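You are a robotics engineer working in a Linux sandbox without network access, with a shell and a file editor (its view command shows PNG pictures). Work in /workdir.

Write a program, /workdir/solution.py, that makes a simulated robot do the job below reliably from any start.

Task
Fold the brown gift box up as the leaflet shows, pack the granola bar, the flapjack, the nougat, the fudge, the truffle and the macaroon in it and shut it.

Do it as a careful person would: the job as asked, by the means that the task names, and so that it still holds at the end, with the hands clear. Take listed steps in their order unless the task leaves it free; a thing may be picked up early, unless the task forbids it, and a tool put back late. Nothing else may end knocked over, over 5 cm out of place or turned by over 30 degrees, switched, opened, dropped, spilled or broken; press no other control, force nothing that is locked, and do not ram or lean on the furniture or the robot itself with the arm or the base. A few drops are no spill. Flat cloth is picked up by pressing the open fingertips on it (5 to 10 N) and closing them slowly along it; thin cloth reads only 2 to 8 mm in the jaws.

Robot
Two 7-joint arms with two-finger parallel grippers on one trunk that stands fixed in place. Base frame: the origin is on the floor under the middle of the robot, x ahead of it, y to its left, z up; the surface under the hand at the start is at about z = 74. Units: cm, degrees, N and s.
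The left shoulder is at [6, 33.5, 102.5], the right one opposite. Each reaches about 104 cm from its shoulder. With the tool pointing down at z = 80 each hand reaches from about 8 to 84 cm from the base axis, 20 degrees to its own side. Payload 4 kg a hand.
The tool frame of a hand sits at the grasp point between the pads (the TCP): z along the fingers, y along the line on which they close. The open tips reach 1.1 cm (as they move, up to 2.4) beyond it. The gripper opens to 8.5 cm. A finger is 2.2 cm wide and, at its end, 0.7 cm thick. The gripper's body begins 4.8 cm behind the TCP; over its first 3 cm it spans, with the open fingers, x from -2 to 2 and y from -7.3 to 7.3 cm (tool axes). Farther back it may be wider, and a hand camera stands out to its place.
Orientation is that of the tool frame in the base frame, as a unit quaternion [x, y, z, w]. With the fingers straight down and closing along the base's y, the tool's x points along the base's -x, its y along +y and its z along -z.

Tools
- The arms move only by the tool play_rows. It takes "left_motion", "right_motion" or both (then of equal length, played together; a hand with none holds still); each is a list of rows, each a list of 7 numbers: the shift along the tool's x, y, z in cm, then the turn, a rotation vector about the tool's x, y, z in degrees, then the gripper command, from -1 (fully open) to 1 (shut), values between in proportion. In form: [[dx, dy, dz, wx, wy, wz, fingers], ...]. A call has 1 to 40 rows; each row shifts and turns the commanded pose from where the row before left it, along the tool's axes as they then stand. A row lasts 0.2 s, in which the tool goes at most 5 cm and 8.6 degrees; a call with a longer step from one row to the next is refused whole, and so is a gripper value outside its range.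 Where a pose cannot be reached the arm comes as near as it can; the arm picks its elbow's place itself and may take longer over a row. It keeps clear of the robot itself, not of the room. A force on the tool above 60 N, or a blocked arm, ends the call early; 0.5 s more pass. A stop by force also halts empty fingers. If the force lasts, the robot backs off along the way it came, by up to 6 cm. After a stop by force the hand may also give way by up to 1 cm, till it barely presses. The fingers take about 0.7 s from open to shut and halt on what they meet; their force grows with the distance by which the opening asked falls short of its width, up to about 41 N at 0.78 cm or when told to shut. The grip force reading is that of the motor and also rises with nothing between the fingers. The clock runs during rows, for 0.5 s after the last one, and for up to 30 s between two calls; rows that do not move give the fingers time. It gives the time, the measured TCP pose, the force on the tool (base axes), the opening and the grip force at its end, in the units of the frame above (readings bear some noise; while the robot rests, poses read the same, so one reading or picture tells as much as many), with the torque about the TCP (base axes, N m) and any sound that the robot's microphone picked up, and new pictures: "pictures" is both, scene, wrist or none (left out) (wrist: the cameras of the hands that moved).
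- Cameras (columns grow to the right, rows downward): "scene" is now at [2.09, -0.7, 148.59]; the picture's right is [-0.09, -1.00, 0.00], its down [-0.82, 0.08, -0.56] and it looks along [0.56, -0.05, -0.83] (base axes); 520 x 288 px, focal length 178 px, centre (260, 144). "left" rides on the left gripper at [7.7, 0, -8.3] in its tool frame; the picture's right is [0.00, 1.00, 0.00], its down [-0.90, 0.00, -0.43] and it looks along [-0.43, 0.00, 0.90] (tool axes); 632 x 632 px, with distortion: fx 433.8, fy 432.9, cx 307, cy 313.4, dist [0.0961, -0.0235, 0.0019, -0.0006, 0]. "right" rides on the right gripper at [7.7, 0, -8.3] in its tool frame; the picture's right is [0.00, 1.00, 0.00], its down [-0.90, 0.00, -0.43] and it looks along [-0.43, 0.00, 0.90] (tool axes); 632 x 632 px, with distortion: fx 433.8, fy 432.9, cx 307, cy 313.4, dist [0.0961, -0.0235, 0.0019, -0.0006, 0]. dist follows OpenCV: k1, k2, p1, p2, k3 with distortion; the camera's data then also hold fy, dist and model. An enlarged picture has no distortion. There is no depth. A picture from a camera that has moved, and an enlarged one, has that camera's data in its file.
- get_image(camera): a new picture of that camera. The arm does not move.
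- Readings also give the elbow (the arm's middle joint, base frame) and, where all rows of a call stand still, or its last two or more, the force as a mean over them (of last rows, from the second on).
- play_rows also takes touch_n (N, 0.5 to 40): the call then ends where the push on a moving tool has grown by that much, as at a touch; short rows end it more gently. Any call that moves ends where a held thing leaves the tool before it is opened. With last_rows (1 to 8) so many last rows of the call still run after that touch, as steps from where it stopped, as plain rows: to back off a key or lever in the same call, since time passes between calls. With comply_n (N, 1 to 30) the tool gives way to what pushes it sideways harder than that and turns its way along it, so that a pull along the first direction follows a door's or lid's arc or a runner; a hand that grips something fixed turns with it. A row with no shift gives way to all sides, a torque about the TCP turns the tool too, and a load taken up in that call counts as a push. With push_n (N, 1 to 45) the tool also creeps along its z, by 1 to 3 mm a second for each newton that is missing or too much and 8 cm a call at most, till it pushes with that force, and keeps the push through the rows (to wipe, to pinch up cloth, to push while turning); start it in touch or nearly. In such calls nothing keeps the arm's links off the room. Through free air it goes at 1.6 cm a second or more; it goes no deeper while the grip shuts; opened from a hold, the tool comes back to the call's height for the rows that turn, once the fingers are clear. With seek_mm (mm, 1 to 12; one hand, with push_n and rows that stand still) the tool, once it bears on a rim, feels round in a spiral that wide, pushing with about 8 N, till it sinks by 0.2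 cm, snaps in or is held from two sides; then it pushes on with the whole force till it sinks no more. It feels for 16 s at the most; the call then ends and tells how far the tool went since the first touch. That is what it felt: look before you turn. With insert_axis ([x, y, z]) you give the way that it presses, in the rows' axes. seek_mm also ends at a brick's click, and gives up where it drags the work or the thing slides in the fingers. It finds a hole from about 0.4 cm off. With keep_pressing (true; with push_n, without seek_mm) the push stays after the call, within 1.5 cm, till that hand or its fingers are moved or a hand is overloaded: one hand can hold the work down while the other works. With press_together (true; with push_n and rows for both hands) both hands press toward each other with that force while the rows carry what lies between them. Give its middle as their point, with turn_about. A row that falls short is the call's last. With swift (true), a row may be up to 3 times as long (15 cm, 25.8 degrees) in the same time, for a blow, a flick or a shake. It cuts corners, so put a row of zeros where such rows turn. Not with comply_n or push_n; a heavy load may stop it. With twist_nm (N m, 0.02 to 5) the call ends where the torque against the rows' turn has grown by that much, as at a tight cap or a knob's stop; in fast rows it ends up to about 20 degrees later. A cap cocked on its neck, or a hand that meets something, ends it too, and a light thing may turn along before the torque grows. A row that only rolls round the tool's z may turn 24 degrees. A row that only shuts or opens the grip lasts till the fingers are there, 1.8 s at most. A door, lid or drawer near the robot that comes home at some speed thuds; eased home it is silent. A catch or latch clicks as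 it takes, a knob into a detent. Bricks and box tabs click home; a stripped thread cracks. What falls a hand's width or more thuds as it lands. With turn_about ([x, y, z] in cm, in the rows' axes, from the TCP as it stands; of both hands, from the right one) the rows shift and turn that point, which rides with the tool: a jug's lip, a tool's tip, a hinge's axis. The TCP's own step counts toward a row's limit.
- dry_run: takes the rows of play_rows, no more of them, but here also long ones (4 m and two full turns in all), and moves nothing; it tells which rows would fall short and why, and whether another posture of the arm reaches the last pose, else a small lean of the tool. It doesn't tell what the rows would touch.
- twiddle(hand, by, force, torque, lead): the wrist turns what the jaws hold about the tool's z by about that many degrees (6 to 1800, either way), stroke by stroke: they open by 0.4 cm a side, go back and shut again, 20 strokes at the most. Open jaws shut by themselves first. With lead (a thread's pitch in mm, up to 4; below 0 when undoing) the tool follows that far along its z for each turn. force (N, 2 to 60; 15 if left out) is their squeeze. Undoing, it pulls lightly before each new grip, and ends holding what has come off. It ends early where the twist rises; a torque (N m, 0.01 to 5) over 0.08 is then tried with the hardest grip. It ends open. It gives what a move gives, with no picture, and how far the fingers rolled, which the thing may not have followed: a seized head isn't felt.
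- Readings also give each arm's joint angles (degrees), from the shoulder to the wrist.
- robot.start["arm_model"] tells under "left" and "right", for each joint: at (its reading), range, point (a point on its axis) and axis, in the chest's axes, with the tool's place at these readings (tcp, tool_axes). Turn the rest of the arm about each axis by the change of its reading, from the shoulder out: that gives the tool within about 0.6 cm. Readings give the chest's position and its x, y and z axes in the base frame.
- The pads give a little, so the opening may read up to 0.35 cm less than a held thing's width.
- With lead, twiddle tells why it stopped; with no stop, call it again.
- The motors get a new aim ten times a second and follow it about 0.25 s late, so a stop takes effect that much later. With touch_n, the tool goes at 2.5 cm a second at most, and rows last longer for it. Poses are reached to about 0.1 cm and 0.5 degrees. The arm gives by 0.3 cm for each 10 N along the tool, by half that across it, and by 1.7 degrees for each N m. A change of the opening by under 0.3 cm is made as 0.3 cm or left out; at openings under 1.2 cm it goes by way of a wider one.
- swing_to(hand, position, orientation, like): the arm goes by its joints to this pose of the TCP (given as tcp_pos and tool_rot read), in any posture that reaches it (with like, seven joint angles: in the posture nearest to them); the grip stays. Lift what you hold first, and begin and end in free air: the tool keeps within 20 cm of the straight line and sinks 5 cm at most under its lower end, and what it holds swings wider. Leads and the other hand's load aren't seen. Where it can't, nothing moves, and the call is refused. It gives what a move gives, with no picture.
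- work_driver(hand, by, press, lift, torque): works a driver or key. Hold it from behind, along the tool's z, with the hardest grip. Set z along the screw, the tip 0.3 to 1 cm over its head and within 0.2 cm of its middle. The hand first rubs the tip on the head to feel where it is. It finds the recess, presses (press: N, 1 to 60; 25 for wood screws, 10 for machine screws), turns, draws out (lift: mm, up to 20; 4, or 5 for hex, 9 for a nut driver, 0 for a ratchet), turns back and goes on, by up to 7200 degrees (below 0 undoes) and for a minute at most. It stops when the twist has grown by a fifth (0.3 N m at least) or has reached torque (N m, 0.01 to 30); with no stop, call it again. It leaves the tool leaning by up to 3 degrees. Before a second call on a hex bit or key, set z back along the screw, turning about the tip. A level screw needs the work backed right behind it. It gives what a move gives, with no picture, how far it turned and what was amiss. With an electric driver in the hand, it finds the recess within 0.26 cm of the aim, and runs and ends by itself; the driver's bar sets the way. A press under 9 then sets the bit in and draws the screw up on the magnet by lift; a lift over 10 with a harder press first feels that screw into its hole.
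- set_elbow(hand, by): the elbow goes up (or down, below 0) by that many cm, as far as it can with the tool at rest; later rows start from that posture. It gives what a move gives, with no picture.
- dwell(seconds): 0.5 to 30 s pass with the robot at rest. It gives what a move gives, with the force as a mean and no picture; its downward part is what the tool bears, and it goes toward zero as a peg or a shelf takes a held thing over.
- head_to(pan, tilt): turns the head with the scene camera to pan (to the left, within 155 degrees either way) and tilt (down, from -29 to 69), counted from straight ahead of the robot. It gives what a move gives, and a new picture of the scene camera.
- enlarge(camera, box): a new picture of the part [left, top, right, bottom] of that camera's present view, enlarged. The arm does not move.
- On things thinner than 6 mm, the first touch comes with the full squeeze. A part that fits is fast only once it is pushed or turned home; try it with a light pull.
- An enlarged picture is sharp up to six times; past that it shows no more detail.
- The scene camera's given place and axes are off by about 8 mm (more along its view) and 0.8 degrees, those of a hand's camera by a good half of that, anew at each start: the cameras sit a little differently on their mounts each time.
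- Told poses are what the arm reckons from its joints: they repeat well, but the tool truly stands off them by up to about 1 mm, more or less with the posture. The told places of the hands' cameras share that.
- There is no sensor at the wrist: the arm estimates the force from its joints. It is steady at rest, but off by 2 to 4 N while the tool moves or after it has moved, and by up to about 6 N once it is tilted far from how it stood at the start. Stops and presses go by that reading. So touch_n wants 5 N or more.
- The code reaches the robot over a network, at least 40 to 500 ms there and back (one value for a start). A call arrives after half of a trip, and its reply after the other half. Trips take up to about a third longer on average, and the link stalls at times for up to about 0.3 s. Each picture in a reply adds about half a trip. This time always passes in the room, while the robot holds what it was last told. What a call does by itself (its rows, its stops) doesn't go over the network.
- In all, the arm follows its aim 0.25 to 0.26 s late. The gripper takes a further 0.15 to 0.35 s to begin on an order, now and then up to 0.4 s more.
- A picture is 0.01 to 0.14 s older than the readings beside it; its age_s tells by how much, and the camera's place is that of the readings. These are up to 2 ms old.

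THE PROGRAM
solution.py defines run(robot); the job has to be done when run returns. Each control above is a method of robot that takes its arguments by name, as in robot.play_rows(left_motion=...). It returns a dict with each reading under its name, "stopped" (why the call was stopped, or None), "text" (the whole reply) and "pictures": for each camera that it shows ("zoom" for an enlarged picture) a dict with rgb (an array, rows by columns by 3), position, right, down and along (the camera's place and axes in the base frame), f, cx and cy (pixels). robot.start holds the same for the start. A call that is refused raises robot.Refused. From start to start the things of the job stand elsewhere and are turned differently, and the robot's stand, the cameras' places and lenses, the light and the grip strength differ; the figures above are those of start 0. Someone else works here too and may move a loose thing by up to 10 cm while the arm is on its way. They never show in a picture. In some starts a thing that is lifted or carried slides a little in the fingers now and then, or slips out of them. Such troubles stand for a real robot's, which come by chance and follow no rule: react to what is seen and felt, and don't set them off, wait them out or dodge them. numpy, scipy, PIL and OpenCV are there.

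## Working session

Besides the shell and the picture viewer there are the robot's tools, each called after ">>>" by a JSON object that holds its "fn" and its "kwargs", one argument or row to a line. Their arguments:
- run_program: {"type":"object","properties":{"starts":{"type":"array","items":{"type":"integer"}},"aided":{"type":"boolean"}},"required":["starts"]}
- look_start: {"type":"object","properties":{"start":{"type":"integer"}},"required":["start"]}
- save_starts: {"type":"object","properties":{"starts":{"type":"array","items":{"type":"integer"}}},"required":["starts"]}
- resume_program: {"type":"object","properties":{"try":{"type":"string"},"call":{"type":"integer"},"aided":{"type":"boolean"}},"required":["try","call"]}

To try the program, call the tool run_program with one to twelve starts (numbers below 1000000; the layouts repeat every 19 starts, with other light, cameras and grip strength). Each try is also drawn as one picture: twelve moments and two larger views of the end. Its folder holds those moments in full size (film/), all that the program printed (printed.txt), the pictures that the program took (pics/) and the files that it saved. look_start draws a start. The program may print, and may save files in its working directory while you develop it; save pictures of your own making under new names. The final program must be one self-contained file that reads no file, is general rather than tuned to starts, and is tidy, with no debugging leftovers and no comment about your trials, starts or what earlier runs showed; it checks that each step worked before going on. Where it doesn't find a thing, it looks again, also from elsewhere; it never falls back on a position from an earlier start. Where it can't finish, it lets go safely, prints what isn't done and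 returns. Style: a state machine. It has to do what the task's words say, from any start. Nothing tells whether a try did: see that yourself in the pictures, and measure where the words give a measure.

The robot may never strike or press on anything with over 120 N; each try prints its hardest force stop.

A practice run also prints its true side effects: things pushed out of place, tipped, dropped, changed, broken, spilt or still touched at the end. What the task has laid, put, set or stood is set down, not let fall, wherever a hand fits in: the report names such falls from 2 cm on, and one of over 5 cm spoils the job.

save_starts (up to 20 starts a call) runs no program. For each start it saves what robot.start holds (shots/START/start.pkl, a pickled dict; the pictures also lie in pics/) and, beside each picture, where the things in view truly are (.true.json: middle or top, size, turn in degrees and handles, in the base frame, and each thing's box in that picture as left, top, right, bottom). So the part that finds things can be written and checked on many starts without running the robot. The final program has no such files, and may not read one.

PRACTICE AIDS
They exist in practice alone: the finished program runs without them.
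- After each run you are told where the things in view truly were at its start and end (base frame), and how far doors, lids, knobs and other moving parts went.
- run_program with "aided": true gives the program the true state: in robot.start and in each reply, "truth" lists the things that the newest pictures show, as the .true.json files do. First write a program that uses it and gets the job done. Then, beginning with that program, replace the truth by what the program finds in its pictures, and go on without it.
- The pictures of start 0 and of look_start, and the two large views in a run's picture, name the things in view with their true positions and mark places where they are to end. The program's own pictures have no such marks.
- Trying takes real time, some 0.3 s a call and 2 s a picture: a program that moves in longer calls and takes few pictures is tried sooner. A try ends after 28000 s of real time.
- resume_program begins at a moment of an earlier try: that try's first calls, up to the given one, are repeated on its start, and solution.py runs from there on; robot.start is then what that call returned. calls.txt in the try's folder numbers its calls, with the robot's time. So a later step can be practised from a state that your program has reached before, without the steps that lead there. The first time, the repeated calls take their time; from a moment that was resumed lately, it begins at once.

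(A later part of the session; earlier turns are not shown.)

>>> {"fn": "run_program", "kwargs": {
  "starts": [39,40,54,45,42,44,49,57,66,69,73,59],
  "aided": true
}}

```text
start 39: the program ran to its end; ended at 802 s after 423 calls; force stops 0; side effects: none; picture: runs/054_start39/film.png
truly, at the start (base frame, cm): brown gift box middle [38.4, 9.8, 74.1], turned -11.0 degrees; granola bar middle [65.6, 0.0, 74.8], turned 79.0 degrees; brown gift box inside top [38.5, 10.0, 74.3], turned -11.0 degrees; flapjack middle [62.7, 6.9, 74.9], turned 118.0 degrees; nougat middle [51.4, -21.5, 75.0], turned 146.0 degrees; fudge middle [63.6, 13.9, 75.0], turned 74.0 degrees; truffle middle [66.8, -17.5, 75.1], turned 87.0 degrees; macaroon middle [57.3, -1.1, 75.1], turned 61.0 degrees; brown gift box right back ear middle [51.3, 18.0, 74.1], turned to 0.0 degrees (shut 90.0, open 0.0); brown gift box right lid wing middle [52.3, 28.4, 74.1], turned to 0.0 degrees (shut 90.0, open 0.0); brown gift box back wall middle [40.4, 20.2, 74.1], turned to -0.0 degrees (shut 90.0, open 0.0); brown gift box lid middle [42.3, 30.0, 74.1], turned to 0.0 degrees (shut 90.0, open 0.0); brown gift box right side middle [49.3, 7.7, 74.1], turned to 0.0 degrees (shut 90.0, open 0.0); brown gift box lid flap middle [44.2, 39.5, 74.1], turned to 0.0 degrees (shut 90.0, open 0.0); brown gift box left back ear middle [29.6, 22.2, 74.1], turned to 0.0 degrees (shut 90.0, open 0.0); brown gift box left lid wing middle [32.5, 32.2, 74.1], turned to 0.0 degrees (shut 90.0, open 0.0)
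truly, at the end (base frame, cm): brown gift box middle [37.9, -8.7, 74.1], turned -1.0 degrees; granola bar middle [34.3, -8.8, 75.1], turned 89.0 degrees; brown gift box inside top [37.9, -8.6, 74.3], turned -1.0 degrees; flapjack middle [40.9, -4.6, 75.2], turned 179.0 degrees; nougat middle [41.5, -9.0, 75.3], turned 89.0 degrees; fudge middle [35.0, -4.4, 75.3], turned -1.0 degrees; brown gift box wall top middle [37.7, -16.6, 79.0], turned to 82.6 degrees (shut 90.0, open 0.0); brown gift box right front ear middle [43.5, -16.7, 76.6], turned to 89.6 degrees (shut 90.0, open 0.0); brown gift box front wall middle [37.7, -16.9, 76.6], turned to 89.4 degrees (shut 90.0, open 0.0); brown gift box inner wall middle [37.8, -16.2, 76.7], turned to 96.5 degrees (shut 90.0, open 0.0); brown gift box lid flap middle [37.8, -15.9, 76.7], turned to 88.6 degrees (shut 90.0, open 0.0); brown gift box lid middle [37.9, -8.2, 78.8], turned to 91.6 degrees (shut 90.0, open 0.0); brown gift box right lid wing middle [46.0, -8.6, 77.0], turned to 92.8 degrees (shut 90.0, open 0.0); brown gift box right side middle [46.6, -8.9, 76.6], turned to 89.3 degrees (shut 90.0, open 0.0); brown gift box left lid wing middle [29.8, -8.3, 76.9], turned to 92.2 degrees (shut 90.0, open 0.0); brown gift box left side middle [29.2, -8.6, 76.6], turned to 89.3 degrees (shut 90.0, open 0.0)
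truly, parts that move: brown gift box right back ear turns from 90 (shut) to 0 (open) degrees: 0 at the start, -28.5 to 151 on the way, 89.5 at the end; brown gift box right lid wing turns from 90 (shut) to 0 (open) degrees: 0 at the start, 0 to 157.6 on the way, 92.8 at the end; brown gift box back wall turns from 90 (shut) to 0 (open) degrees: -0 at the start, -0 to 90.5 on the way, 89.6 at the end; brown gift box lid turns from 90 (shut) to 0 (open) degrees: 0 at the start, -0.8 to 91.6 on the way, 91.6 at the end; brown gift box right side turns from 90 (shut) to 0 (open) degrees: 0 at the start, 0 to 146.9 on the way, 89.3 at the end; brown gift box lid flap turns from 90 (shut) to 0 (open) degrees: 0 at the start, 0 to 116.3 on the way, 88.6 at the end; brown gift box left back ear turns from 90 (shut) to 0 (open) degrees: 0 at the start, -44.1 to 154.2 on the way, 90 at the end; brown gift box left lid wing turns from 90 (shut) to 0 (open) degrees: 0 at the start, 0 to 156.6 on the way, 92.2 at the end

start 40: the program ran to its end; ended at 854 s after 470 calls; force stops 0; side effects: none; picture: runs/054_start40/film.png
truly, at the start (base frame, cm): brown gift box middle [35.4, -0.5, 74.1], turned 10.0 degrees; granola bar middle [57.8, 30.8, 74.8], turned 80.0 degrees; brown gift box inside top [35.4, -0.3, 74.3], turned 10.0 degrees; flapjack middle [59.4, 8.2, 74.9], turned 75.0 degrees; nougat middle [67.3, 10.6, 75.0], turned -22.0 degrees; fudge middle [53.7, 15.1, 75.0], turned -148.0 degrees; truffle middle [60.4, -20.3, 75.1], turned 72.0 degrees; macaroon middle [62.7, -7.5, 75.1], turned 87.0 degrees; brown gift box right lid wing middle [41.7, 21.9, 74.1], turned to 0.0 degrees (shut 90.0, open 0.0); brown gift box right back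 ear middle [44.5, 11.8, 74.1], turned to 0.0 degrees (shut 90.0, open 0.0); brown gift box right front ear middle [48.2, -9.1, 74.1], turned to -0.0 degrees (shut 90.0, open 0.0); brown gift box wall top middle [37.8, -13.6, 74.1], turned to -0.0 degrees (shut 90.0, open 0.0); brown gift box inner wall middle [38.3, -16.3, 74.1], turned to 0.0 degrees (shut 90.0, open 0.0); brown gift box front wall middle [37.3, -10.9, 74.1], turned to -0.0 degrees (shut 90.0, open 0.0); brown gift box lid middle [31.8, 19.8, 74.1], turned to -0.0 degrees (shut 90.0, open 0.0); brown gift box right side middle [46.3, 1.4, 74.1], turned to 0.0 degrees (shut 90.0, open 0.0)
truly, at the end (base frame, cm): brown gift box middle [37.1, -14.2, 74.1], turned -2.0 degrees; granola bar middle [33.5, -14.2, 75.1], turned 88.0 degrees; brown gift box inside top [37.1, -14.0, 74.3], turned -2.0 degrees; flapjack middle [40.2, -10.2, 75.2], turned -1.0 degrees; nougat middle [40.5, -14.6, 75.3], turned -92.0 degrees; macaroon middle [39.8, -18.9, 75.4], turned 115.0 degrees; brown gift box wall top middle [36.8, -22.0, 79.0], turned to 82.5 degrees (shut 90.0, open 0.0); brown gift box right front ear middle [42.6, -22.2, 76.6], turned to 89.6 degrees (shut 90.0, open 0.0); brown gift box front wall middle [36.8, -22.4, 76.6], turned to 89.4 degrees (shut 90.0, open 0.0); brown gift box inner wall middle [36.8, -21.7, 76.7], turned to 96.5 degrees (shut 90.0, open 0.0); brown gift box lid flap middle [36.8, -21.2, 76.8], turned to 86.4 degrees (shut 90.0, open 0.0); brown gift box lid middle [37.1, -13.5, 78.8], turned to 93.3 degrees (shut 90.0, open 0.0); brown gift box right lid wing middle [45.2, -14.0, 77.0], turned to 93.0 degrees (shut 90.0, open 0.0); brown gift box right side middle [45.7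, -14.5, 76.6], turned to 89.4 degrees (shut 90.0, open 0.0); brown gift box left lid wing middle [28.9, -13.5, 77.0], turned to 92.1 degrees (shut 90.0, open 0.0); brown gift box left side middle [28.4, -13.9, 76.6], turned to 89.4 degrees (shut 90.0, open 0.0)
truly, parts that move: brown gift box right lid wing turns from 90 (shut) to 0 (open) degrees: 0 at the start, 0 to 158 on the way, 93 at the end; brown gift box right back ear turns from 90 (shut) to 0 (open) degrees: 0 at the start, -32.9 to 151.1 on the way, 89.4 at the end; brown gift box right front ear turns from 90 (shut) to 0 (open) degrees: -0 at the start, -33 to 151.8 on the way, 89.6 at the end; brown gift box wall top turns from 90 (shut) to 0 (open) degrees: -0 at the start, -0 to 82.7 on the way, 82.5 at the end; brown gift box inner wall turns from 90 (shut) to 0 (open) degrees: 0 at the start, 0 to 121.9 on the way, 96.5 at the end; brown gift box front wall turns from 90 (shut) to 0 (open) degrees: -0 at the start, -0 to 91.5 on the way, 89.4 at the end; brown gift box lid turns from 90 (shut) to 0 (open) degrees: -0 at the start, -1.8 to 93.3 on the way, 93.3 at the end; brown gift box right side turns from 90 (shut) to 0 (open) degrees: 0 at the start, 0 to 147.9 on the way, 89.4 at the end

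start 54: the program ran to its end; ended at 882 s after 491 calls; force stops 0; side effects: none; picture: runs/054_start54/film.png
truly, at the start (base frame, cm): brown gift box middle [43.3, 7.0, 74.1], turned 10.0 degrees; granola bar middle [63.4, 14.6, 74.8], turned -93.0 degrees; brown gift box inside top [43.3, 7.2, 74.3], turned 10.0 degrees; flapjack middle [49.2, -15.6, 74.9], turned 84.0 degrees; nougat middle [67.1, 26.0, 75.0], turned 164.0 degrees; fudge middle [62.3, -14.4, 75.0], turned -39.0 degrees; truffle middle [58.1, -31.6, 75.1], turned -55.0 degrees; macaroon middle [41.6, -21.3, 75.1], turned 52.0 degrees; brown gift box right back ear middle [52.3, 19.3, 74.1], turned to 0.0 degrees (shut 90.0, open 0.0); brown gift box right side middle [54.2, 9.0, 74.1], turned to 0.0 degrees (shut 90.0, open 0.0); brown gift box back wall middle [41.4, 17.5, 74.1], turned to -0.0 degrees (shut 90.0, open 0.0); brown gift box right lid wing middle [49.5, 29.4, 74.1], turned to 0.0 degrees (shut 90.0, open 0.0); brown gift box inner wall middle [46.1, -8.7, 74.1], turned to 0.0 degrees (shut 90.0, open 0.0); brown gift box lid middle [39.7, 27.3, 74.1], turned to 0.0 degrees (shut 90.0, open 0.0); brown gift box wall top middle [45.6, -6.1, 74.1], turned to -0.0 degrees (shut 90.0, open 0.0); brown gift box front wall middle [45.2, -3.4, 74.1], turned to -0.0 degrees (shut 90.0, open 0.0)
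truly, at the end (base frame, cm): brown gift box middle [37.5, -8.4, 74.1], turned -2.0 degrees; granola bar middle [33.8, -8.4, 75.1], turned -92.0 degrees; brown gift box inside top [37.5, -8.2, 74.3], turned -2.0 degrees; nougat middle [40.8, -8.8, 75.3], turned 88.0 degrees; macaroon middle [40.2, -12.7, 75.4], turned 50.0 degrees; brown gift box wall top middle [37.3, -16.2, 79.0], turned to 80.6 degrees (shut 90.0, open 0.0); brown gift box right front ear middle [43.0, -16.4, 76.6], turned to 89.6 degrees (shut 90.0, open 0.0); brown gift box front wall middle [37.3, -16.6, 76.6], turned to 89.5 degrees (shut 90.0, open 0.0); brown gift box inner wall middle [37.3, -15.8, 76.7], turned to 98.5 degrees (shut 90.0, open 0.0); brown gift box lid flap middle [37.3, -15.4, 76.5], turned to 85.4 degrees (shut 90.0, open 0.0); brown gift box right side middle [46.2, -8.6, 76.6], turned to 89.5 degrees (shut 90.0, open 0.0); brown gift box lid middle [37.5, -7.7, 78.7], turned to 94.4 degrees (shut 90.0, open 0.0); brown gift box right lid wing middle [45.6, -8.2, 76.8], turned to 92.7 degrees (shut 90.0, open 0.0); brown gift box left lid wing middle [29.4, -7.7, 76.8], turned to 92.1 degrees (shut 90.0, open 0.0); brown gift box left side middle [28.8, -8.1, 76.6], turned to 89.5 degrees (shut 90.0, open 0.0); brown gift box right back ear middle [43.7, -0.7, 76.6], turned to 89.4 degrees (shut 90.0, open 0.0)
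truly, parts that move: brown gift box right back ear turns from 90 (shut) to 0 (open) degrees: 0 at the start, -26.7 to 149.8 on the way, 89.4 at the end; brown gift box right side turns from 90 (shut) to 0 (open) degrees: 0 at the start, 0 to 145.8 on the way, 89.5 at the end; brown gift box back wall turns from 90 (shut) to 0 (open) degrees: -0 at the start, -0 to 90.5 on the way, 87.5 at the end; brown gift box right lid wing turns from 90 (shut) to 0 (open) degrees: 0 at the start, 0 to 157.8 on the way, 92.7 at the end; brown gift box inner wall turns from 90 (shut) to 0 (open) degrees: 0 at the start, 0 to 118.3 on the way, 98.5 at the end; brown gift box lid turns from 90 (shut) to 0 (open) degrees: 0 at the start, -1.8 to 94.4 on the way, 94.4 at the end; brown gift box wall top turns from 90 (shut) to 0 (open) degrees: -0 at the start, -0 to 80.7 on the way, 80.6 at the end; brown gift box front wall turns from 90 (shut) to 0 (open) degrees: -0 at the start, -0 to 92.1 on the way, 89.5 at the end

start 45: the program ran to its end; ended at 1163 s after 583 calls; force stops 0; side effects: none; picture: runs/054_start45/film.png
truly, at the start (base frame, cm): brown gift box middle [43.5, -13.4, 74.1], turned 21.0 degrees; granola bar middle [61.6, 13.8, 74.8], turned 173.0 degrees; brown gift box inside top [43.4, -13.2, 74.3], turned 21.0 degrees; flapjack middle [70.0, 8.1, 74.9], turned -94.0 degrees; nougat middle [67.0, -21.6, 75.0], turned -147.0 degrees; fudge middle [72.2, -28.0, 75.0], turned 168.0 degrees; truffle middle [67.6, -40.1, 75.1], turned -121.0 degrees; macaroon middle [60.4, -5.7, 75.1], turned 63.0 degrees; brown gift box right lid wing middle [45.2, 9.8, 74.1], turned to 0.0 degrees (shut 90.0, open 0.0); brown gift box right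 back ear middle [49.9, 0.4, 74.1], turned to 0.0 degrees (shut 90.0, open 0.0); brown gift box inner wall middle [49.3, -28.3, 74.1], turned to 0.0 degrees (shut 90.0, open 0.0); brown gift box wall top middle [48.3, -25.8, 74.1], turned to -0.0 degrees (shut 90.0, open 0.0); brown gift box lid middle [36.0, 5.8, 74.1], turned to -0.0 degrees (shut 90.0, open 0.0); brown gift box lid flap middle [32.5, 14.8, 74.1], turned to 0.0 degrees (shut 90.0, open 0.0); brown gift box front wall middle [47.3, -23.2, 74.1], turned to -0.0 degrees (shut 90.0, open 0.0); brown gift box back wall middle [39.6, -3.5, 74.1], turned to -0.0 degrees (shut 90.0, open 0.0)
truly, at the end (base frame, cm): brown gift box middle [42.2, -5.8, 74.1], turned -3.0 degrees; granola bar middle [38.8, -5.6, 75.1], turned -93.0 degrees; brown gift box inside top [42.2, -5.6, 74.3], turned -3.0 degrees; flapjack middle [45.5, -1.6, 75.2], turned 177.0 degrees; nougat middle [45.7, -6.0, 75.3], turned -93.0 degrees; brown gift box wall top middle [41.7, -13.6, 79.0], turned to 81.3 degrees (shut 90.0, open 0.0); brown gift box right front ear middle [47.5, -13.9, 76.6], turned to 89.6 degrees (shut 90.0, open 0.0); brown gift box front wall middle [41.7, -14.0, 76.6], turned to 89.5 degrees (shut 90.0, open 0.0); brown gift box inner wall middle [41.7, -13.2, 76.7], turned to 97.7 degrees (shut 90.0, open 0.0); brown gift box lid flap middle [41.8, -12.8, 76.8], turned to 86.4 degrees (shut 90.0, open 0.0); brown gift box lid middle [42.2, -5.1, 78.8], turned to 93.3 degrees (shut 90.0, open 0.0); brown gift box right lid wing middle [50.3, -5.8, 77.0], turned to 92.6 degrees (shut 90.0, open 0.0); brown gift box right side middle [50.8, -6.3, 76.6], turned to 89.3 degrees (shut 90.0, open 0.0); brown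 gift box left lid wing middle [34.0, -4.9, 77.0], turned to 91.5 degrees (shut 90.0, open 0.0); brown gift box left side middle [33.5, -5.3, 76.6], turned to 89.3 degrees (shut 90.0, open 0.0); brown gift box right back ear middle [48.6, 1.7, 76.6], turned to 89.4 degrees (shut 90.0, open 0.0)
truly, parts that move: brown gift box right lid wing turns from 90 (shut) to 0 (open) degrees: 0 at the start, 0 to 157.3 on the way, 92.6 at the end; brown gift box right back ear turns from 90 (shut) to 0 (open) degrees: 0 at the start, -27.9 to 153.2 on the way, 89.4 at the end; brown gift box inner wall turns from 90 (shut) to 0 (open) degrees: 0 at the start, 0 to 120.1 on the way, 97.7 at the end; brown gift box wall top turns from 90 (shut) to 0 (open) degrees: -0 at the start, -0 to 81.5 on the way, 81.3 at the end; brown gift box lid turns from 90 (shut) to 0 (open) degrees: -0 at the start, -3.1 to 93.3 on the way, 93.3 at the end; brown gift box lid flap turns from 90 (shut) to 0 (open) degrees: 0 at the start, 0 to 116.4 on the way, 86.4 at the end; brown gift box front wall turns from 90 (shut) to 0 (open) degrees: -0 at the start, -0 to 91.5 on the way, 89.5 at the end; brown gift box back wall turns from 90 (shut) to 0 (open) degrees: -0 at the start, -0 to 90.5 on the way, 87.4 at the end

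start 42: the program ran to its end; ended at 418 s after 219 calls; force stops 0; side effects: none; picture: runs/054_start42/film.png
truly, at the start (base frame, cm): brown gift box middle [47.1, -8.3, 74.1], turned 157.0 degrees; granola bar middle [58.8, 11.8, 74.8], turned -86.0 degrees; brown gift box inside top [47.1, -8.4, 74.3], turned 157.0 degrees; flapjack middle [73.7, 13.1, 74.9], turned -173.0 degrees; nougat middle [75.3, 19.7, 75.0], turned -87.0 degrees; fudge middle [77.3, -14.9, 75.0], turned 88.0 degrees; truffle middle [69.5, -22.2, 75.1], turned 122.0 degrees; macaroon middle [74.5, -6.3, 75.1], turned -172.0 degrees; brown gift box left back ear middle [53.2, -22.3, 74.1], turned to 0.0 degrees (shut 90.0, open 0.0); brown gift box left lid wing middle [48.2, -31.5, 74.1], turned to 0.0 degrees (shut 90.0, open 0.0); brown gift box back wall middle [43.0, -18.0, 74.1], turned to -0.0 degrees (shut 90.0, open 0.0); brown gift box lid middle [39.0, -27.3, 74.1], turned to -0.0 degrees (shut 90.0, open 0.0); brown gift box inner wall middle [53.4, 6.4, 74.1], turned to -0.0 degrees (shut 90.0, open 0.0); brown gift box right front ear middle [41.2, 5.9, 74.1], turned to -0.0 degrees (shut 90.0, open 0.0); brown gift box wall top middle [52.4, 4.0, 74.1], turned to -0.0 degrees (shut 90.0, open 0.0); brown gift box left side middle [57.3, -12.6, 74.1], turned to -0.0 degrees (shut 90.0, open 0.0)
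truly, at the end (base frame, cm): brown gift box middle [50.1, 8.4, 74.2], turned 177.0 degrees; granola bar middle [63.5, 19.9, 74.8], turned -144.0 degrees; brown gift box inside top [50.1, 8.2, 74.3], turned 177.0 degrees; flapjack middle [73.7, 13.1, 74.9], turned -173.0 degrees; nougat middle [75.3, 19.7, 75.0], turned -87.0 degrees; fudge middle [77.3, -14.9, 75.0], turned 88.0 degrees; truffle middle [69.5, -22.2, 75.1], turned 122.0 degrees; macaroon middle [74.5, -6.3, 75.1], turned -172.0 degrees; brown gift box lid flap middle [48.7, -21.8, 74.1], turned to 0.0 degrees (shut 90.0, open 0.0); brown gift box inner wall middle [50.8, 24.4, 74.2], turned to -0.0 degrees (shut 90.0, open 0.0); brown gift box wall top middle [50.7, 21.7, 74.2], turned to 0.0 degrees (shut 90.0, open 0.0); brown gift box right front ear middle [39.5, 19.6, 74.2], turned to 0.0 degrees (shut 90.0, open 0.0); brown gift box lid middle [49.2, -12.2, 74.2], turned to -0.0 degrees (shut 90.0, open 0.0); brown gift box front wall middle [50.5, 18.9, 74.2], turned to 0.0 degrees (shut 90.0, open 0.0); brown gift box right lid wing middle [39.1, -12.1, 74.2], turned to 0.0 degrees (shut 90.0, open 0.0); brown gift box left front ear middle [59.8, 18.7, 76.5], turned to -8.8 degrees (shut 90.0, open 0.0)
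truly, parts that move: brown gift box left back ear turns from 90 (shut) to 0 (open) degrees: 0 at the start, -27.9 to 0 on the way, -11.9 at the end; brown gift box left lid wing turns from 90 (shut) to 0 (open) degrees: 0 at the start, 0 to 0 on the way, 0 at the end; brown gift box back wall turns from 90 (shut) to 0 (open) degrees: -0 at the start, -0 to -0 on the way, 0 at the end; brown gift box lid turns from 90 (shut) to 0 (open) degrees: -0 at the start, -0 to -0 on the way, -0 at the end; brown gift box inner wall turns from 90 (shut) to 0 (open) degrees: -0 at the start, -0 to -0 on the way, -0 at the end; brown gift box right front ear turns from 90 (shut) to 0 (open) degrees: -0 at the start, -0 to -0 on the way, 0 at the end; brown gift box wall top turns from 90 (shut) to 0 (open) degrees: -0 at the start, -0 to -0 on the way, 0 at the end; brown gift box left side turns from 90 (shut) to 0 (open) degrees: -0 at the start, -0 to 146.4 on the way, 85.7 at the end

start 44: the program ran to its end; ended at 937 s after 471 calls; force stops 0; side effects: none; picture: runs/054_start44/film.png
truly, at the start (base frame, cm): brown gift box middle [47.1, -5.9, 74.1], turned 164.0 degrees; granola bar middle [68.5, -3.0, 74.8], turned -62.0 degrees; brown gift box inside top [47.0, -6.1, 74.3], turned 164.0 degrees; flapjack middle [62.6, 14.0, 74.9], turned 39.0 degrees; nougat middle [62.9, -19.8, 75.0], turned 129.0 degrees; fudge middle [71.3, -19.9, 75.0], turned -169.0 degrees; truffle middle [69.4, -33.7, 75.1], turned -162.0 degrees; macaroon middle [65.2, -27.1, 75.1], turned -9.0 degrees; brown gift box inner wall middle [51.4, 9.5, 74.1], turned to 0.0 degrees (shut 90.0, open 0.0); brown gift box wall top middle [50.6, 6.9, 74.1], turned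 to -0.0 degrees (shut 90.0, open 0.0); brown gift box front wall middle [49.9, 4.2, 74.1], turned to -0.0 degrees (shut 90.0, open 0.0); brown gift box right front ear middle [39.3, 7.4, 74.1], turned to -0.0 degrees (shut 90.0, open 0.0); brown gift box left front ear middle [60.6, 1.4, 74.1], turned to -0.0 degrees (shut 90.0, open 0.0); brown gift box left lid wing middle [51.1, -28.8, 74.1], turned to 0.0 degrees (shut 90.0, open 0.0); brown gift box lid middle [41.5, -25.8, 74.1], turned to 0.0 degrees (shut 90.0, open 0.0); brown gift box left back ear middle [54.9, -19.0, 74.1], turned to 0.0 degrees (shut 90.0, open 0.0)
truly, at the end (base frame, cm): brown gift box middle [42.5, 5.9, 74.1], turned -178.0 degrees; granola bar middle [39.0, 5.8, 75.1], turned -89.0 degrees; brown gift box inside top [42.5, 5.7, 74.3], turned -178.0 degrees; flapjack middle [45.4, 1.7, 75.2], turned 1.0 degrees; nougat middle [46.1, 6.1, 75.3], turned 91.0 degrees; fudge middle [39.5, 1.4, 75.3], turned -89.0 degrees; truffle middle [39.3, 9.9, 75.4], turned -73.0 degrees; macaroon middle [45.3, 10.1, 75.4], turned 52.0 degrees; brown gift box wall top middle [42.2, 13.8, 79.0], turned to 81.4 degrees (shut 90.0, open 0.0); brown gift box front wall middle [42.2, 14.1, 76.6], turned to 89.5 degrees (shut 90.0, open 0.0); brown gift box inner wall middle [42.3, 13.4, 76.7], turned to 97.7 degrees (shut 90.0, open 0.0); brown gift box lid flap middle [42.3, 13.0, 76.9], turned to 89.0 degrees (shut 90.0, open 0.0); brown gift box back wall middle [42.7, -2.3, 76.6], turned to 89.4 degrees (shut 90.0, open 0.0); brown gift box left back ear middle [48.7, -1.8, 76.6], turned to 89.5 degrees (shut 90.0, open 0.0); brown gift box right back ear middle [36.7, -2.1, 76.6], turned to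 89.5 degrees (shut 90.0, open 0.0); brown gift box lid middle [42.5, 5.4, 78.9], turned to 91.1 degrees (shut 90.0, open 0.0)
truly, parts that move: brown gift box inner wall turns from 90 (shut) to 0 (open) degrees: 0 at the start, 0 to 111.8 on the way, 97.7 at the end; brown gift box wall top turns from 90 (shut) to 0 (open) degrees: -0 at the start, -0 to 81.5 on the way, 81.4 at the end; brown gift box front wall turns from 90 (shut) to 0 (open) degrees: -0 at the start, -0 to 92.2 on the way, 89.5 at the end; brown gift box right front ear turns from 90 (shut) to 0 (open) degrees: -0 at the start, -33.8 to 153 on the way, 89.6 at the end; brown gift box left front ear turns from 90 (shut) to 0 (open) degrees: -0 at the start, -27.9 to 149.4 on the way, 89.6 at the end; brown gift box left lid wing turns from 90 (shut) to 0 (open) degrees: 0 at the start, 0 to 157.2 on the way, 92.7 at the end; brown gift box lid turns from 90 (shut) to 0 (open) degrees: 0 at the start, -2.6 to 91.1 on the way, 91.1 at the end; brown gift box left back ear turns from 90 (shut) to 0 (open) degrees: 0 at the start, -27.9 to 148.7 on the way, 89.5 at the end

start 49: the program ran to its end; ended at 823 s after 442 calls; force stops 0; side effects: none; picture: runs/054_start49/film.png
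truly, at the start (base frame, cm): brown gift box middle [37.5, -9.6, 74.1], turned -11.0 degrees; granola bar middle [65.8, 16.6, 74.8], turned 91.0 degrees; brown gift box inside top [37.5, -9.4, 74.3], turned -11.0 degrees; flapjack middle [64.1, 7.6, 74.9], turned -141.0 degrees; nougat middle [57.6, -5.0, 75.0], turned 98.0 degrees; fudge middle [66.5, -4.3, 75.0], turned -31.0 degrees; truffle middle [64.8, -19.8, 75.1], turned -29.0 degrees; macaroon middle [57.5, -15.5, 75.1], turned -169.0 degrees; brown gift box right lid wing middle [51.2, 9.1, 74.1], turned to 0.0 degrees (shut 90.0, open 0.0); brown gift box lid middle [41.3, 10.7, 74.1], turned to 0.0 degrees (shut 90.0, open 0.0); brown gift box lid flap middle [43.0, 20.1, 74.1], turned to 0.0 degrees (shut 90.0, open 0.0); brown gift box right back ear middle [50.3, -1.3, 74.1], turned to 0.0 degrees (shut 90.0, open 0.0); brown gift box right front ear middle [46.3, -22.2, 74.1], turned to -0.0 degrees (shut 90.0, open 0.0); brown gift box back wall middle [39.4, 0.8, 74.1], turned to -0.0 degrees (shut 90.0, open 0.0); brown gift box left lid wing middle [31.5, 12.8, 74.1], turned to 0.0 degrees (shut 90.0, open 0.0); brown gift box inner wall middle [34.5, -25.3, 74.1], turned to 0.0 degrees (shut 90.0, open 0.0)
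truly, at the end (base frame, cm): brown gift box middle [40.6, -7.1, 74.1], turned 0.0 degrees; granola bar middle [37.2, -7.2, 75.1], turned 90.0 degrees; brown gift box inside top [40.6, -7.0, 74.3], turned 0.0 degrees; flapjack middle [43.5, -2.9, 75.2], turned -180.0 degrees; nougat middle [44.4, -7.4, 75.3], turned 90.0 degrees; brown gift box wall top middle [40.6, -15.0, 79.0], turned to 80.4 degrees (shut 90.0, open 0.0); brown gift box right front ear middle [46.4, -15.0, 76.6], turned to 89.6 degrees (shut 90.0, open 0.0); brown gift box front wall middle [40.6, -15.3, 76.6], turned to 89.5 degrees (shut 90.0, open 0.0); brown gift box inner wall middle [40.6, -14.6, 76.7], turned to 98.6 degrees (shut 90.0, open 0.0); brown gift box lid flap middle [40.6, -14.1, 76.7], turned to 86.1 degrees (shut 90.0, open 0.0); brown gift box lid middle [40.7, -6.4, 78.8], turned to 93.6 degrees (shut 90.0, open 0.0); brown gift box right lid wing middle [48.8, -6.7, 77.0], turned to 92.9 degrees (shut 90.0, open 0.0); brown gift box right side middle [49.3, -7.1, 76.6], turned to 89.4 degrees (shut 90.0, open 0.0); brown gift box left lid wing middle [32.5, -6.7, 77.0], turned to 91.9 degrees (shut 90.0, open 0.0); brown gift box left side middle [32.0, -7.1, 76.6], turned to 89.4 degrees (shut 90.0, open 0.0); brown gift box right back ear middle [46.6, 0.7, 76.6], turned to 89.5 degrees (shut 90.0, open 0.0)
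truly, parts that move: brown gift box right lid wing turns from 90 (shut) to 0 (open) degrees: 0 at the start, 0 to 158.1 on the way, 92.9 at the end; brown gift box lid turns from 90 (shut) to 0 (open) degrees: 0 at the start, -0.7 to 93.6 on the way, 93.6 at the end; brown gift box lid flap turns from 90 (shut) to 0 (open) degrees: 0 at the start, 0 to 116.4 on the way, 86.1 at the end; brown gift box right back ear turns from 90 (shut) to 0 (open) degrees: 0 at the start, -34.3 to 150.2 on the way, 89.5 at the end; brown gift box right front ear turns from 90 (shut) to 0 (open) degrees: -0 at the start, -34.3 to 149.9 on the way, 89.6 at the end; brown gift box back wall turns from 90 (shut) to 0 (open) degrees: -0 at the start, -0 to 90.5 on the way, 87.5 at the end; brown gift box left lid wing turns from 90 (shut) to 0 (open) degrees: 0 at the start, 0 to 156.3 on the way, 91.9 at the end; brown gift box inner wall turns from 90 (shut) to 0 (open) degrees: 0 at the start, 0 to 122.6 on the way, 98.6 at the end

start 57: the program ran to its end; ended at 934 s after 469 calls; force stops 0; side effects: none; picture: runs/054_start57/film.png
truly, at the start (base frame, cm): brown gift box middle [45.6, -4.4, 74.1], turned 13.0 degrees; granola bar middle [62.2, 20.0, 74.8], turned -64.0 degrees; brown gift box inside top [45.5, -4.2, 74.3], turned 13.0 degrees; flapjack middle [66.6, 5.4, 74.9], turned 64.0 degrees; nougat middle [67.0, -13.9, 75.0], turned -178.0 degrees; fudge middle [70.9, -20.9, 75.0], turned -83.0 degrees; truffle middle [69.5, -6.0, 75.1], turned 135.0 degrees; macaroon middle [63.3, -19.9, 75.1], turned -180.0 degrees; brown gift box right lid wing middle [50.7, 18.3, 74.1], turned to 0.0 degrees (shut 90.0, open 0.0); brown gift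 box right back ear middle [54.0, 8.3, 74.1], turned to 0.0 degrees (shut 90.0, open 0.0); brown gift box lid middle [41.0, 15.7, 74.1], turned to 0.0 degrees (shut 90.0, open 0.0); brown gift box back wall middle [43.2, 5.9, 74.1], turned to -0.0 degrees (shut 90.0, open 0.0); brown gift box lid flap middle [38.8, 25.1, 74.1], turned to 0.0 degrees (shut 90.0, open 0.0); brown gift box right side middle [56.4, -1.9, 74.1], turned to 0.0 degrees (shut 90.0, open 0.0); brown gift box left lid wing middle [31.1, 13.8, 74.1], turned to 0.0 degrees (shut 90.0, open 0.0); brown gift box left front ear middle [37.2, -17.3, 74.1], turned to -0.0 degrees (shut 90.0, open 0.0)
truly, at the end (base frame, cm): brown gift box middle [45.6, -9.3, 74.1], turned 2.0 degrees; granola bar middle [42.3, -9.8, 75.1], turned -87.0 degrees; brown gift box inside top [45.6, -9.2, 74.3], turned 2.0 degrees; flapjack middle [48.5, -5.0, 75.2], turned 3.0 degrees; nougat middle [49.3, -9.4, 75.3], turned 92.0 degrees; brown gift box wall top middle [46.0, -17.2, 79.0], turned to 80.6 degrees (shut 90.0, open 0.0); brown gift box front wall middle [46.0, -17.5, 76.6], turned to 89.5 degrees (shut 90.0, open 0.0); brown gift box inner wall middle [45.9, -16.8, 76.7], turned to 98.4 degrees (shut 90.0, open 0.0); brown gift box lid flap middle [45.9, -16.4, 76.8], turned to 88.0 degrees (shut 90.0, open 0.0); brown gift box right front ear middle [51.7, -16.9, 76.6], turned to 89.6 degrees (shut 90.0, open 0.0); brown gift box lid middle [45.6, -8.7, 78.8], turned to 92.0 degrees (shut 90.0, open 0.0); brown gift box left lid wing middle [37.5, -9.4, 77.0], turned to 91.9 degrees (shut 90.0, open 0.0); brown gift box left side middle [37.0, -9.7, 76.6], turned to 89.3 degrees (shut 90.0, open 0.0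); brown gift box right lid wing middle [53.7, -8.7, 77.0], turned to 93.0 degrees (shut 90.0, open 0.0); brown gift box right side middle [54.3, -9.0, 76.6], turned to 89.3 degrees (shut 90.0, open 0.0); brown gift box left back ear middle [39.3, -1.7, 76.6], turned to 89.5 degrees (shut 90.0, open 0.0)
truly, parts that move: brown gift box right lid wing turns from 90 (shut) to 0 (open) degrees: 0 at the start, 0 to 157.7 on the way, 93 at the end; brown gift box right back ear turns from 90 (shut) to 0 (open) degrees: 0 at the start, -27.6 to 149.3 on the way, 89.5 at the end; brown gift box lid turns from 90 (shut) to 0 (open) degrees: 0 at the start, -1.8 to 92 on the way, 92 at the end; brown gift box back wall turns from 90 (shut) to 0 (open) degrees: -0 at the start, -0 to 90.5 on the way, 88.8 at the end; brown gift box lid flap turns from 90 (shut) to 0 (open) degrees: 0 at the start, 0 to 116.5 on the way, 88 at the end; brown gift box right side turns from 90 (shut) to 0 (open) degrees: 0 at the start, 0 to 146.1 on the way, 89.3 at the end; brown gift box left lid wing turns from 90 (shut) to 0 (open) degrees: 0 at the start, 0 to 155.9 on the way, 91.9 at the end; brown gift box left front ear turns from 90 (shut) to 0 (open) degrees: -0 at the start, -50 to 153.9 on the way, 89.6 at the end

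start 66: the program ran to its end; ended at 852 s after 403 calls; force stops 0; side effects: none; picture: runs/054_start66/film.png
truly, at the start (base frame, cm): brown gift box middle [39.9, -2.8, 74.1], turned 2.0 degrees; granola bar middle [65.5, 21.9, 74.8], turned 134.0 degrees; brown gift box inside top [39.9, -2.6, 74.3], turned 2.0 degrees; flapjack middle [58.9, 7.9, 74.9], turned 7.0 degrees; nougat middle [57.1, -19.9, 75.0], turned 150.0 degrees; fudge middle [67.4, -6.0, 75.0], turned 7.0 degrees; truffle middle [64.5, -23.3, 75.1], turned 149.0 degrees; macaroon middle [60.0, -6.2, 75.1], turned 59.0 degrees; brown gift box inner wall middle [40.3, -18.8, 74.1], turned to 0.0 degrees (shut 90.0, open 0.0); brown gift box right front ear middle [51.2, -13.2, 74.1], turned to -0.0 degrees (shut 90.0, open 0.0); brown gift box wall top middle [40.3, -16.1, 74.1], turned to -0.0 degrees (shut 90.0, open 0.0); brown gift box front wall middle [40.2, -13.4, 74.1], turned to -0.0 degrees (shut 90.0, open 0.0); brown gift box lid middle [39.3, 17.8, 74.1], turned to 0.0 degrees (shut 90.0, open 0.0); brown gift box right side middle [50.9, -2.5, 74.1], turned to 0.0 degrees (shut 90.0, open 0.0); brown gift box right lid wing middle [49.3, 18.4, 74.1], turned to 0.0 degrees (shut 90.0, open 0.0); brown gift box lid flap middle [39.0, 27.4, 74.1], turned to 0.0 degrees (shut 90.0, open 0.0)
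truly, at the end (base frame, cm): brown gift box middle [38.6, -6.8, 74.1], turned -2.0 degrees; granola bar middle [35.3, -7.1, 75.1], turned 89.0 degrees; brown gift box inside top [38.6, -6.7, 74.3], turned -2.0 degrees; flapjack middle [41.7, -2.6, 75.2], turned -1.0 degrees; nougat middle [41.9, -7.2, 75.3], turned 89.0 degrees; brown gift box wall top middle [38.3, -14.7, 79.0], turned to 79.7 degrees (shut 90.0, open 0.0); brown gift box right front ear middle [44.1, -14.8, 76.6], turned to 89.6 degrees (shut 90.0, open 0.0); brown gift box front wall middle [38.3, -15.0, 76.6], turned to 89.5 degrees (shut 90.0, open 0.0); brown gift box inner wall middle [38.3, -14.3, 76.7], turned to 99.3 degrees (shut 90.0, open 0.0); brown gift box lid flap middle [38.4, -14.0, 76.7], turned to 89.6 degrees (shut 90.0, open 0.0); brown gift box lid middle [38.6, -6.4, 78.8], turned to 90.7 degrees (shut 90.0, open 0.0); brown gift box right lid wing middle [46.7, -6.9, 77.0], turned to 91.9 degrees (shut 90.0, open 0.0); brown gift box right side middle [47.2, -7.1, 76.6], turned to 89.2 degrees (shut 90.0, open 0.0); brown gift box left lid wing middle [30.5, -6.4, 77.0], turned to 92.5 degrees (shut 90.0, open 0.0); brown gift box left side middle [29.9, -6.6, 76.6], turned to 89.2 degrees (shut 90.0, open 0.0); brown gift box right back ear middle [44.8, 0.8, 76.6], turned to 89.8 degrees (shut 90.0, open 0.0)
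truly, parts that move: brown gift box inner wall turns from 90 (shut) to 0 (open) degrees: 0 at the start, 0 to 122.1 on the way, 99.3 at the end; brown gift box right front ear turns from 90 (shut) to 0 (open) degrees: -0 at the start, -27.9 to 149.3 on the way, 89.6 at the end; brown gift box wall top turns from 90 (shut) to 0 (open) degrees: -0 at the start, -0 to 80.3 on the way, 79.7 at the end; brown gift box front wall turns from 90 (shut) to 0 (open) degrees: -0 at the start, -0 to 91.8 on the way, 89.5 at the end; brown gift box lid turns from 90 (shut) to 0 (open) degrees: 0 at the start, -1.5 to 90.7 on the way, 90.7 at the end; brown gift box right side turns from 90 (shut) to 0 (open) degrees: 0 at the start, 0 to 146.7 on the way, 89.2 at the end; brown gift box right lid wing turns from 90 (shut) to 0 (open) degrees: 0 at the start, 0 to 155.8 on the way, 91.9 at the end; brown gift box lid flap turns from 90 (shut) to 0 (open) degrees: 0 at the start, 0 to 117.7 on the way, 89.6 at the end

start 69: the program ran to its end; ended at 948 s after 501 calls; force stops 0; side effects: none; picture: runs/054_start69/film.png
truly, at the start (base frame, cm): brown gift box middle [43.2, -8.3, 74.1], turned 155.0 degrees; granola bar middle [52.0, 19.6, 74.8], turned 159.0 degrees; brown gift box inside top [43.1, -8.5, 74.3], turned 155.0 degrees; flapjack middle [58.9, 11.9, 74.9], turned 46.0 degrees; nougat middle [69.4, -4.4, 75.0], turned -54.0 degrees; fudge middle [66.1, 12.3, 75.0], turned -3.0 degrees; truffle middle [67.5, -24.0, 75.1], turned -93.0 degrees; macaroon middle [63.3, -8.7, 75.1], turned 178.0 degrees; brown gift box left back ear middle [48.7, -22.5, 74.1], turned to 0.0 degrees (shut 90.0, open 0.0); brown gift box left lid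 wing middle [43.3, -31.5, 74.1], turned to 0.0 degrees (shut 90.0, open 0.0); brown gift box back wall middle [38.6, -17.9, 74.1], turned to -0.0 degrees (shut 90.0, open 0.0); brown gift box left side middle [53.2, -13.0, 74.1], turned to -0.0 degrees (shut 90.0, open 0.0); brown gift box lid middle [34.3, -27.0, 74.1], turned to -0.0 degrees (shut 90.0, open 0.0); brown gift box inner wall middle [50.0, 6.2, 74.1], turned to 0.0 degrees (shut 90.0, open 0.0); brown gift box lid flap middle [30.2, -35.6, 74.1], turned to 0.0 degrees (shut 90.0, open 0.0); brown gift box wall top middle [48.9, 3.7, 74.1], turned to -0.0 degrees (shut 90.0, open 0.0)
truly, at the end (base frame, cm): brown gift box middle [43.2, 3.9, 74.1], turned -178.0 degrees; granola bar middle [39.7, 3.9, 75.1], turned 91.0 degrees; brown gift box inside top [43.2, 3.7, 74.3], turned -178.0 degrees; flapjack middle [46.0, -0.3, 75.2], turned 1.0 degrees; nougat middle [46.6, 4.2, 75.3], turned -89.0 degrees; fudge middle [40.1, -0.6, 75.3], turned -89.0 degrees; truffle middle [40.0, 7.9, 75.4], turned -2.0 degrees; macaroon middle [45.8, 8.0, 75.4], turned -151.0 degrees; brown gift box wall top middle [42.9, 11.7, 79.0], turned to 80.5 degrees (shut 90.0, open 0.0); brown gift box front wall middle [42.9, 12.0, 76.6], turned to 89.5 degrees (shut 90.0, open 0.0); brown gift box inner wall middle [43.0, 11.3, 76.7], turned to 98.6 degrees (shut 90.0, open 0.0); brown gift box back wall middle [43.4, -4.4, 76.6], turned to 87.4 degrees (shut 90.0, open 0.0); brown gift box lid flap middle [43.0, 10.9, 76.9], turned to 86.6 degrees (shut 90.0, open 0.0); brown gift box left back ear middle [49.4, -3.8, 76.6], turned to 89.5 degrees (shut 90.0, open 0.0); brown gift box right back ear middle [37.4,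 -4.1, 76.6], turned to 89.5 degrees (shut 90.0, open 0.0); brown gift box lid middle [43.2, 3.2, 78.9], turned to 93.1 degrees (shut 90.0, open 0.0)
truly, parts that move: brown gift box left back ear turns from 90 (shut) to 0 (open) degrees: 0 at the start, -27.9 to 148 on the way, 89.5 at the end; brown gift box left lid wing turns from 90 (shut) to 0 (open) degrees: 0 at the start, 0 to 156.4 on the way, 91.8 at the end; brown gift box back wall turns from 90 (shut) to 0 (open) degrees: -0 at the start, -0 to 90.5 on the way, 87.4 at the end; brown gift box left side turns from 90 (shut) to 0 (open) degrees: -0 at the start, -0 to 146.6 on the way, 89.3 at the end; brown gift box lid turns from 90 (shut) to 0 (open) degrees: -0 at the start, -3 to 93.1 on the way, 93.1 at the end; brown gift box inner wall turns from 90 (shut) to 0 (open) degrees: 0 at the start, 0 to 114.5 on the way, 98.6 at the end; brown gift box lid flap turns from 90 (shut) to 0 (open) degrees: 0 at the start, 0 to 115 on the way, 86.6 at the end; brown gift box wall top turns from 90 (shut) to 0 (open) degrees: -0 at the start, -0 to 80.7 on the way, 80.5 at the end

start 73: the program ran to its end; ended at 985 s after 541 calls; force stops 0; side effects: none; picture: runs/054_start73/film.png
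truly, at the start (base frame, cm): brown gift box middle [43.3, 7.0, 74.1], turned 10.0 degrees; granola bar middle [63.4, 14.6, 74.8], turned -93.0 degrees; brown gift box inside top [43.3, 7.2, 74.3], turned 10.0 degrees; flapjack middle [49.2, -15.6, 74.9], turned 84.0 degrees; nougat middle [67.1, 26.0, 75.0], turned 164.0 degrees; fudge middle [62.3, -14.4, 75.0], turned -39.0 degrees; truffle middle [58.1, -31.6, 75.1], turned -55.0 degrees; macaroon middle [41.6, -21.3, 75.1], turned 52.0 degrees; brown gift box right back ear middle [52.3, 19.3, 74.1], turned to 0.0 degrees (shut 90.0, open 0.0); brown gift box right side middle [54.2, 9.0, 74.1], turned to 0.0 degrees (shut 90.0, open 0.0); brown gift box back wall middle [41.4, 17.5, 74.1], turned to -0.0 degrees (shut 90.0, open 0.0); brown gift box right lid wing middle [49.5, 29.4, 74.1], turned to 0.0 degrees (shut 90.0, open 0.0); brown gift box right front ear middle [56.1, -1.6, 74.1], turned to -0.0 degrees (shut 90.0, open 0.0); brown gift box lid middle [39.7, 27.3, 74.1], turned to 0.0 degrees (shut 90.0, open 0.0); brown gift box front wall middle [45.2, -3.4, 74.1], turned to -0.0 degrees (shut 90.0, open 0.0); brown gift box wall top middle [45.6, -6.1, 74.1], turned to -0.0 degrees (shut 90.0, open 0.0)
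truly, at the end (base frame, cm): brown gift box middle [37.7, -7.5, 74.1], turned -2.0 degrees; granola bar middle [34.4, -7.6, 75.1], turned -92.0 degrees; brown gift box inside top [37.7, -7.4, 74.3], turned -2.0 degrees; nougat middle [41.5, -8.0, 75.3], turned 88.0 degrees; macaroon middle [40.4, -12.2, 75.4], turned 51.0 degrees; brown gift box wall top middle [37.4, -15.4, 79.0], turned to 80.8 degrees (shut 90.0, open 0.0); brown gift box right front ear middle [43.2, -15.6, 76.6], turned to 89.6 degrees (shut 90.0, open 0.0); brown gift box front wall middle [37.4, -15.7, 76.6], turned to 89.5 degrees (shut 90.0, open 0.0); brown gift box inner wall middle [37.4, -15.0, 76.7], turned to 98.2 degrees (shut 90.0, open 0.0); brown gift box lid flap middle [37.4, -14.6, 76.7], turned to 87.7 degrees (shut 90.0, open 0.0); brown gift box lid middle [37.7, -6.9, 78.8], turned to 92.3 degrees (shut 90.0, open 0.0); brown gift box right lid wing middle [45.8, -7.5, 77.0], turned to 92.1 degrees (shut 90.0, open 0.0); brown gift box right side middle [46.4, -7.9, 76.6], turned to 89.3 degrees (shut 90.0, open 0.0); brown gift box left lid wing middle [29.6, -6.9, 77.0], turned to 93.8 degrees (shut 90.0, open 0.0); brown gift box left side middle [29.0, -7.2, 76.6], turned to 89.3 degrees (shut 90.0, open 0.0); brown gift box right back ear middle [44.0, 0.1, 76.6], turned to 89.5 degrees (shut 90.0, open 0.0)
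truly, parts that move: brown gift box right back ear turns from 90 (shut) to 0 (open) degrees: 0 at the start, -25.9 to 150.1 on the way, 89.5 at the end; brown gift box right side turns from 90 (shut) to 0 (open) degrees: 0 at the start, 0 to 145.5 on the way, 89.3 at the end; brown gift box back wall turns from 90 (shut) to 0 (open) degrees: -0 at the start, -0 to 90.5 on the way, 88.6 at the end; brown gift box right lid wing turns from 90 (shut) to 0 (open) degrees: 0 at the start, 0 to 156.5 on the way, 92.1 at the end; brown gift box right front ear turns from 90 (shut) to 0 (open) degrees: -0 at the start, -25.9 to 149.3 on the way, 89.6 at the end; brown gift box lid turns from 90 (shut) to 0 (open) degrees: 0 at the start, -1.7 to 92.3 on the way, 92.3 at the end; brown gift box front wall turns from 90 (shut) to 0 (open) degrees: -0 at the start, -0 to 92.3 on the way, 89.5 at the end; brown gift box wall top turns from 90 (shut) to 0 (open) degrees: -0 at the start, -0 to 81 on the way, 80.8 at the end

start 59: the program ran to its end; ended at 811 s after 438 calls; force stops 0; side effects: none; picture: runs/054_start59/film.png
truly, at the start (base frame, cm): brown gift box middle [35.4, -0.5, 74.1], turned 10.0 degrees; granola bar middle [57.8, 30.8, 74.8], turned 80.0 degrees; brown gift box inside top [35.4, -0.3, 74.3], turned 10.0 degrees; flapjack middle [59.4, 8.2, 74.9], turned 75.0 degrees; nougat middle [67.3, 10.6, 75.0], turned -22.0 degrees; fudge middle [53.7, 15.1, 75.0], turned -148.0 degrees; truffle middle [60.4, -20.3, 75.1], turned 72.0 degrees; macaroon middle [62.7, -7.5, 75.1], turned 87.0 degrees; brown gift box right front ear middle [48.2, -9.1, 74.1], turned to -0.0 degrees (shut 90.0, open 0.0); brown gift box right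 lid wing middle [41.7, 21.9, 74.1], turned to 0.0 degrees (shut 90.0, open 0.0); brown gift box inner wall middle [38.3, -16.3, 74.1], turned to 0.0 degrees (shut 90.0, open 0.0); brown gift box wall top middle [37.8, -13.6, 74.1], turned to -0.0 degrees (shut 90.0, open 0.0); brown gift box right back ear middle [44.5, 11.8, 74.1], turned to 0.0 degrees (shut 90.0, open 0.0); brown gift box front wall middle [37.3, -10.9, 74.1], turned to -0.0 degrees (shut 90.0, open 0.0); brown gift box lid middle [31.8, 19.8, 74.1], turned to -0.0 degrees (shut 90.0, open 0.0); brown gift box lid flap middle [30.1, 29.3, 74.1], turned to 0.0 degrees (shut 90.0, open 0.0)
truly, at the end (base frame, cm): brown gift box middle [37.3, -14.1, 74.1], turned -1.0 degrees; granola bar middle [33.9, -14.3, 75.1], turned 89.0 degrees; brown gift box inside top [37.4, -13.9, 74.3], turned -1.0 degrees; flapjack middle [40.5, -10.0, 75.2], turned -1.0 degrees; nougat middle [41.0, -14.3, 75.3], turned -91.0 degrees; fudge middle [34.6, -9.7, 75.3], turned 179.0 degrees; brown gift box wall top middle [37.1, -21.9, 79.0], turned to 82.4 degrees (shut 90.0, open 0.0); brown gift box right front ear middle [42.9, -22.1, 76.6], turned to 89.6 degrees (shut 90.0, open 0.0); brown gift box front wall middle [37.1, -22.3, 76.6], turned to 89.4 degrees (shut 90.0, open 0.0); brown gift box inner wall middle [37.2, -21.6, 76.7], turned to 96.7 degrees (shut 90.0, open 0.0); brown gift box lid flap middle [37.2, -21.2, 76.7], turned to 88.0 degrees (shut 90.0, open 0.0); brown gift box lid middle [37.4, -13.5, 78.8], turned to 92.0 degrees (shut 90.0, open 0.0); brown gift box right lid wing middle [45.5, -14.0, 77.0], turned to 92.4 degrees (shut 90.0, open 0.0); brown gift box right side middle [46.0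, -14.3, 76.6], turned to 89.3 degrees (shut 90.0, open 0.0); brown gift box left lid wing middle [29.3, -13.6, 77.0], turned to 93.0 degrees (shut 90.0, open 0.0); brown gift box left side middle [28.7, -13.9, 76.6], turned to 89.3 degrees (shut 90.0, open 0.0)
truly, parts that move: brown gift box right front ear turns from 90 (shut) to 0 (open) degrees: -0 at the start, -30.4 to 150.9 on the way, 89.6 at the end; brown gift box right lid wing turns from 90 (shut) to 0 (open) degrees: 0 at the start, 0 to 157 on the way, 92.4 at the end; brown gift box inner wall turns from 90 (shut) to 0 (open) degrees: 0 at the start, 0 to 120.8 on the way, 96.7 at the end; brown gift box wall top turns from 90 (shut) to 0 (open) degrees: -0 at the start, -0 to 82.5 on the way, 82.4 at the end; brown gift box right back ear turns from 90 (shut) to 0 (open) degrees: 0 at the start, -30.3 to 149.4 on the way, 89.5 at the end; brown gift box front wall turns from 90 (shut) to 0 (open) degrees: -0 at the start, -0 to 91.8 on the way, 89.4 at the end; brown gift box lid turns from 90 (shut) to 0 (open) degrees: -0 at the start, -0.8 to 92 on the way, 92 at the end; brown gift box lid flap turns from 90 (shut) to 0 (open) degrees: 0 at the start, 0 to 116.8 on the way, 88 at the end
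```

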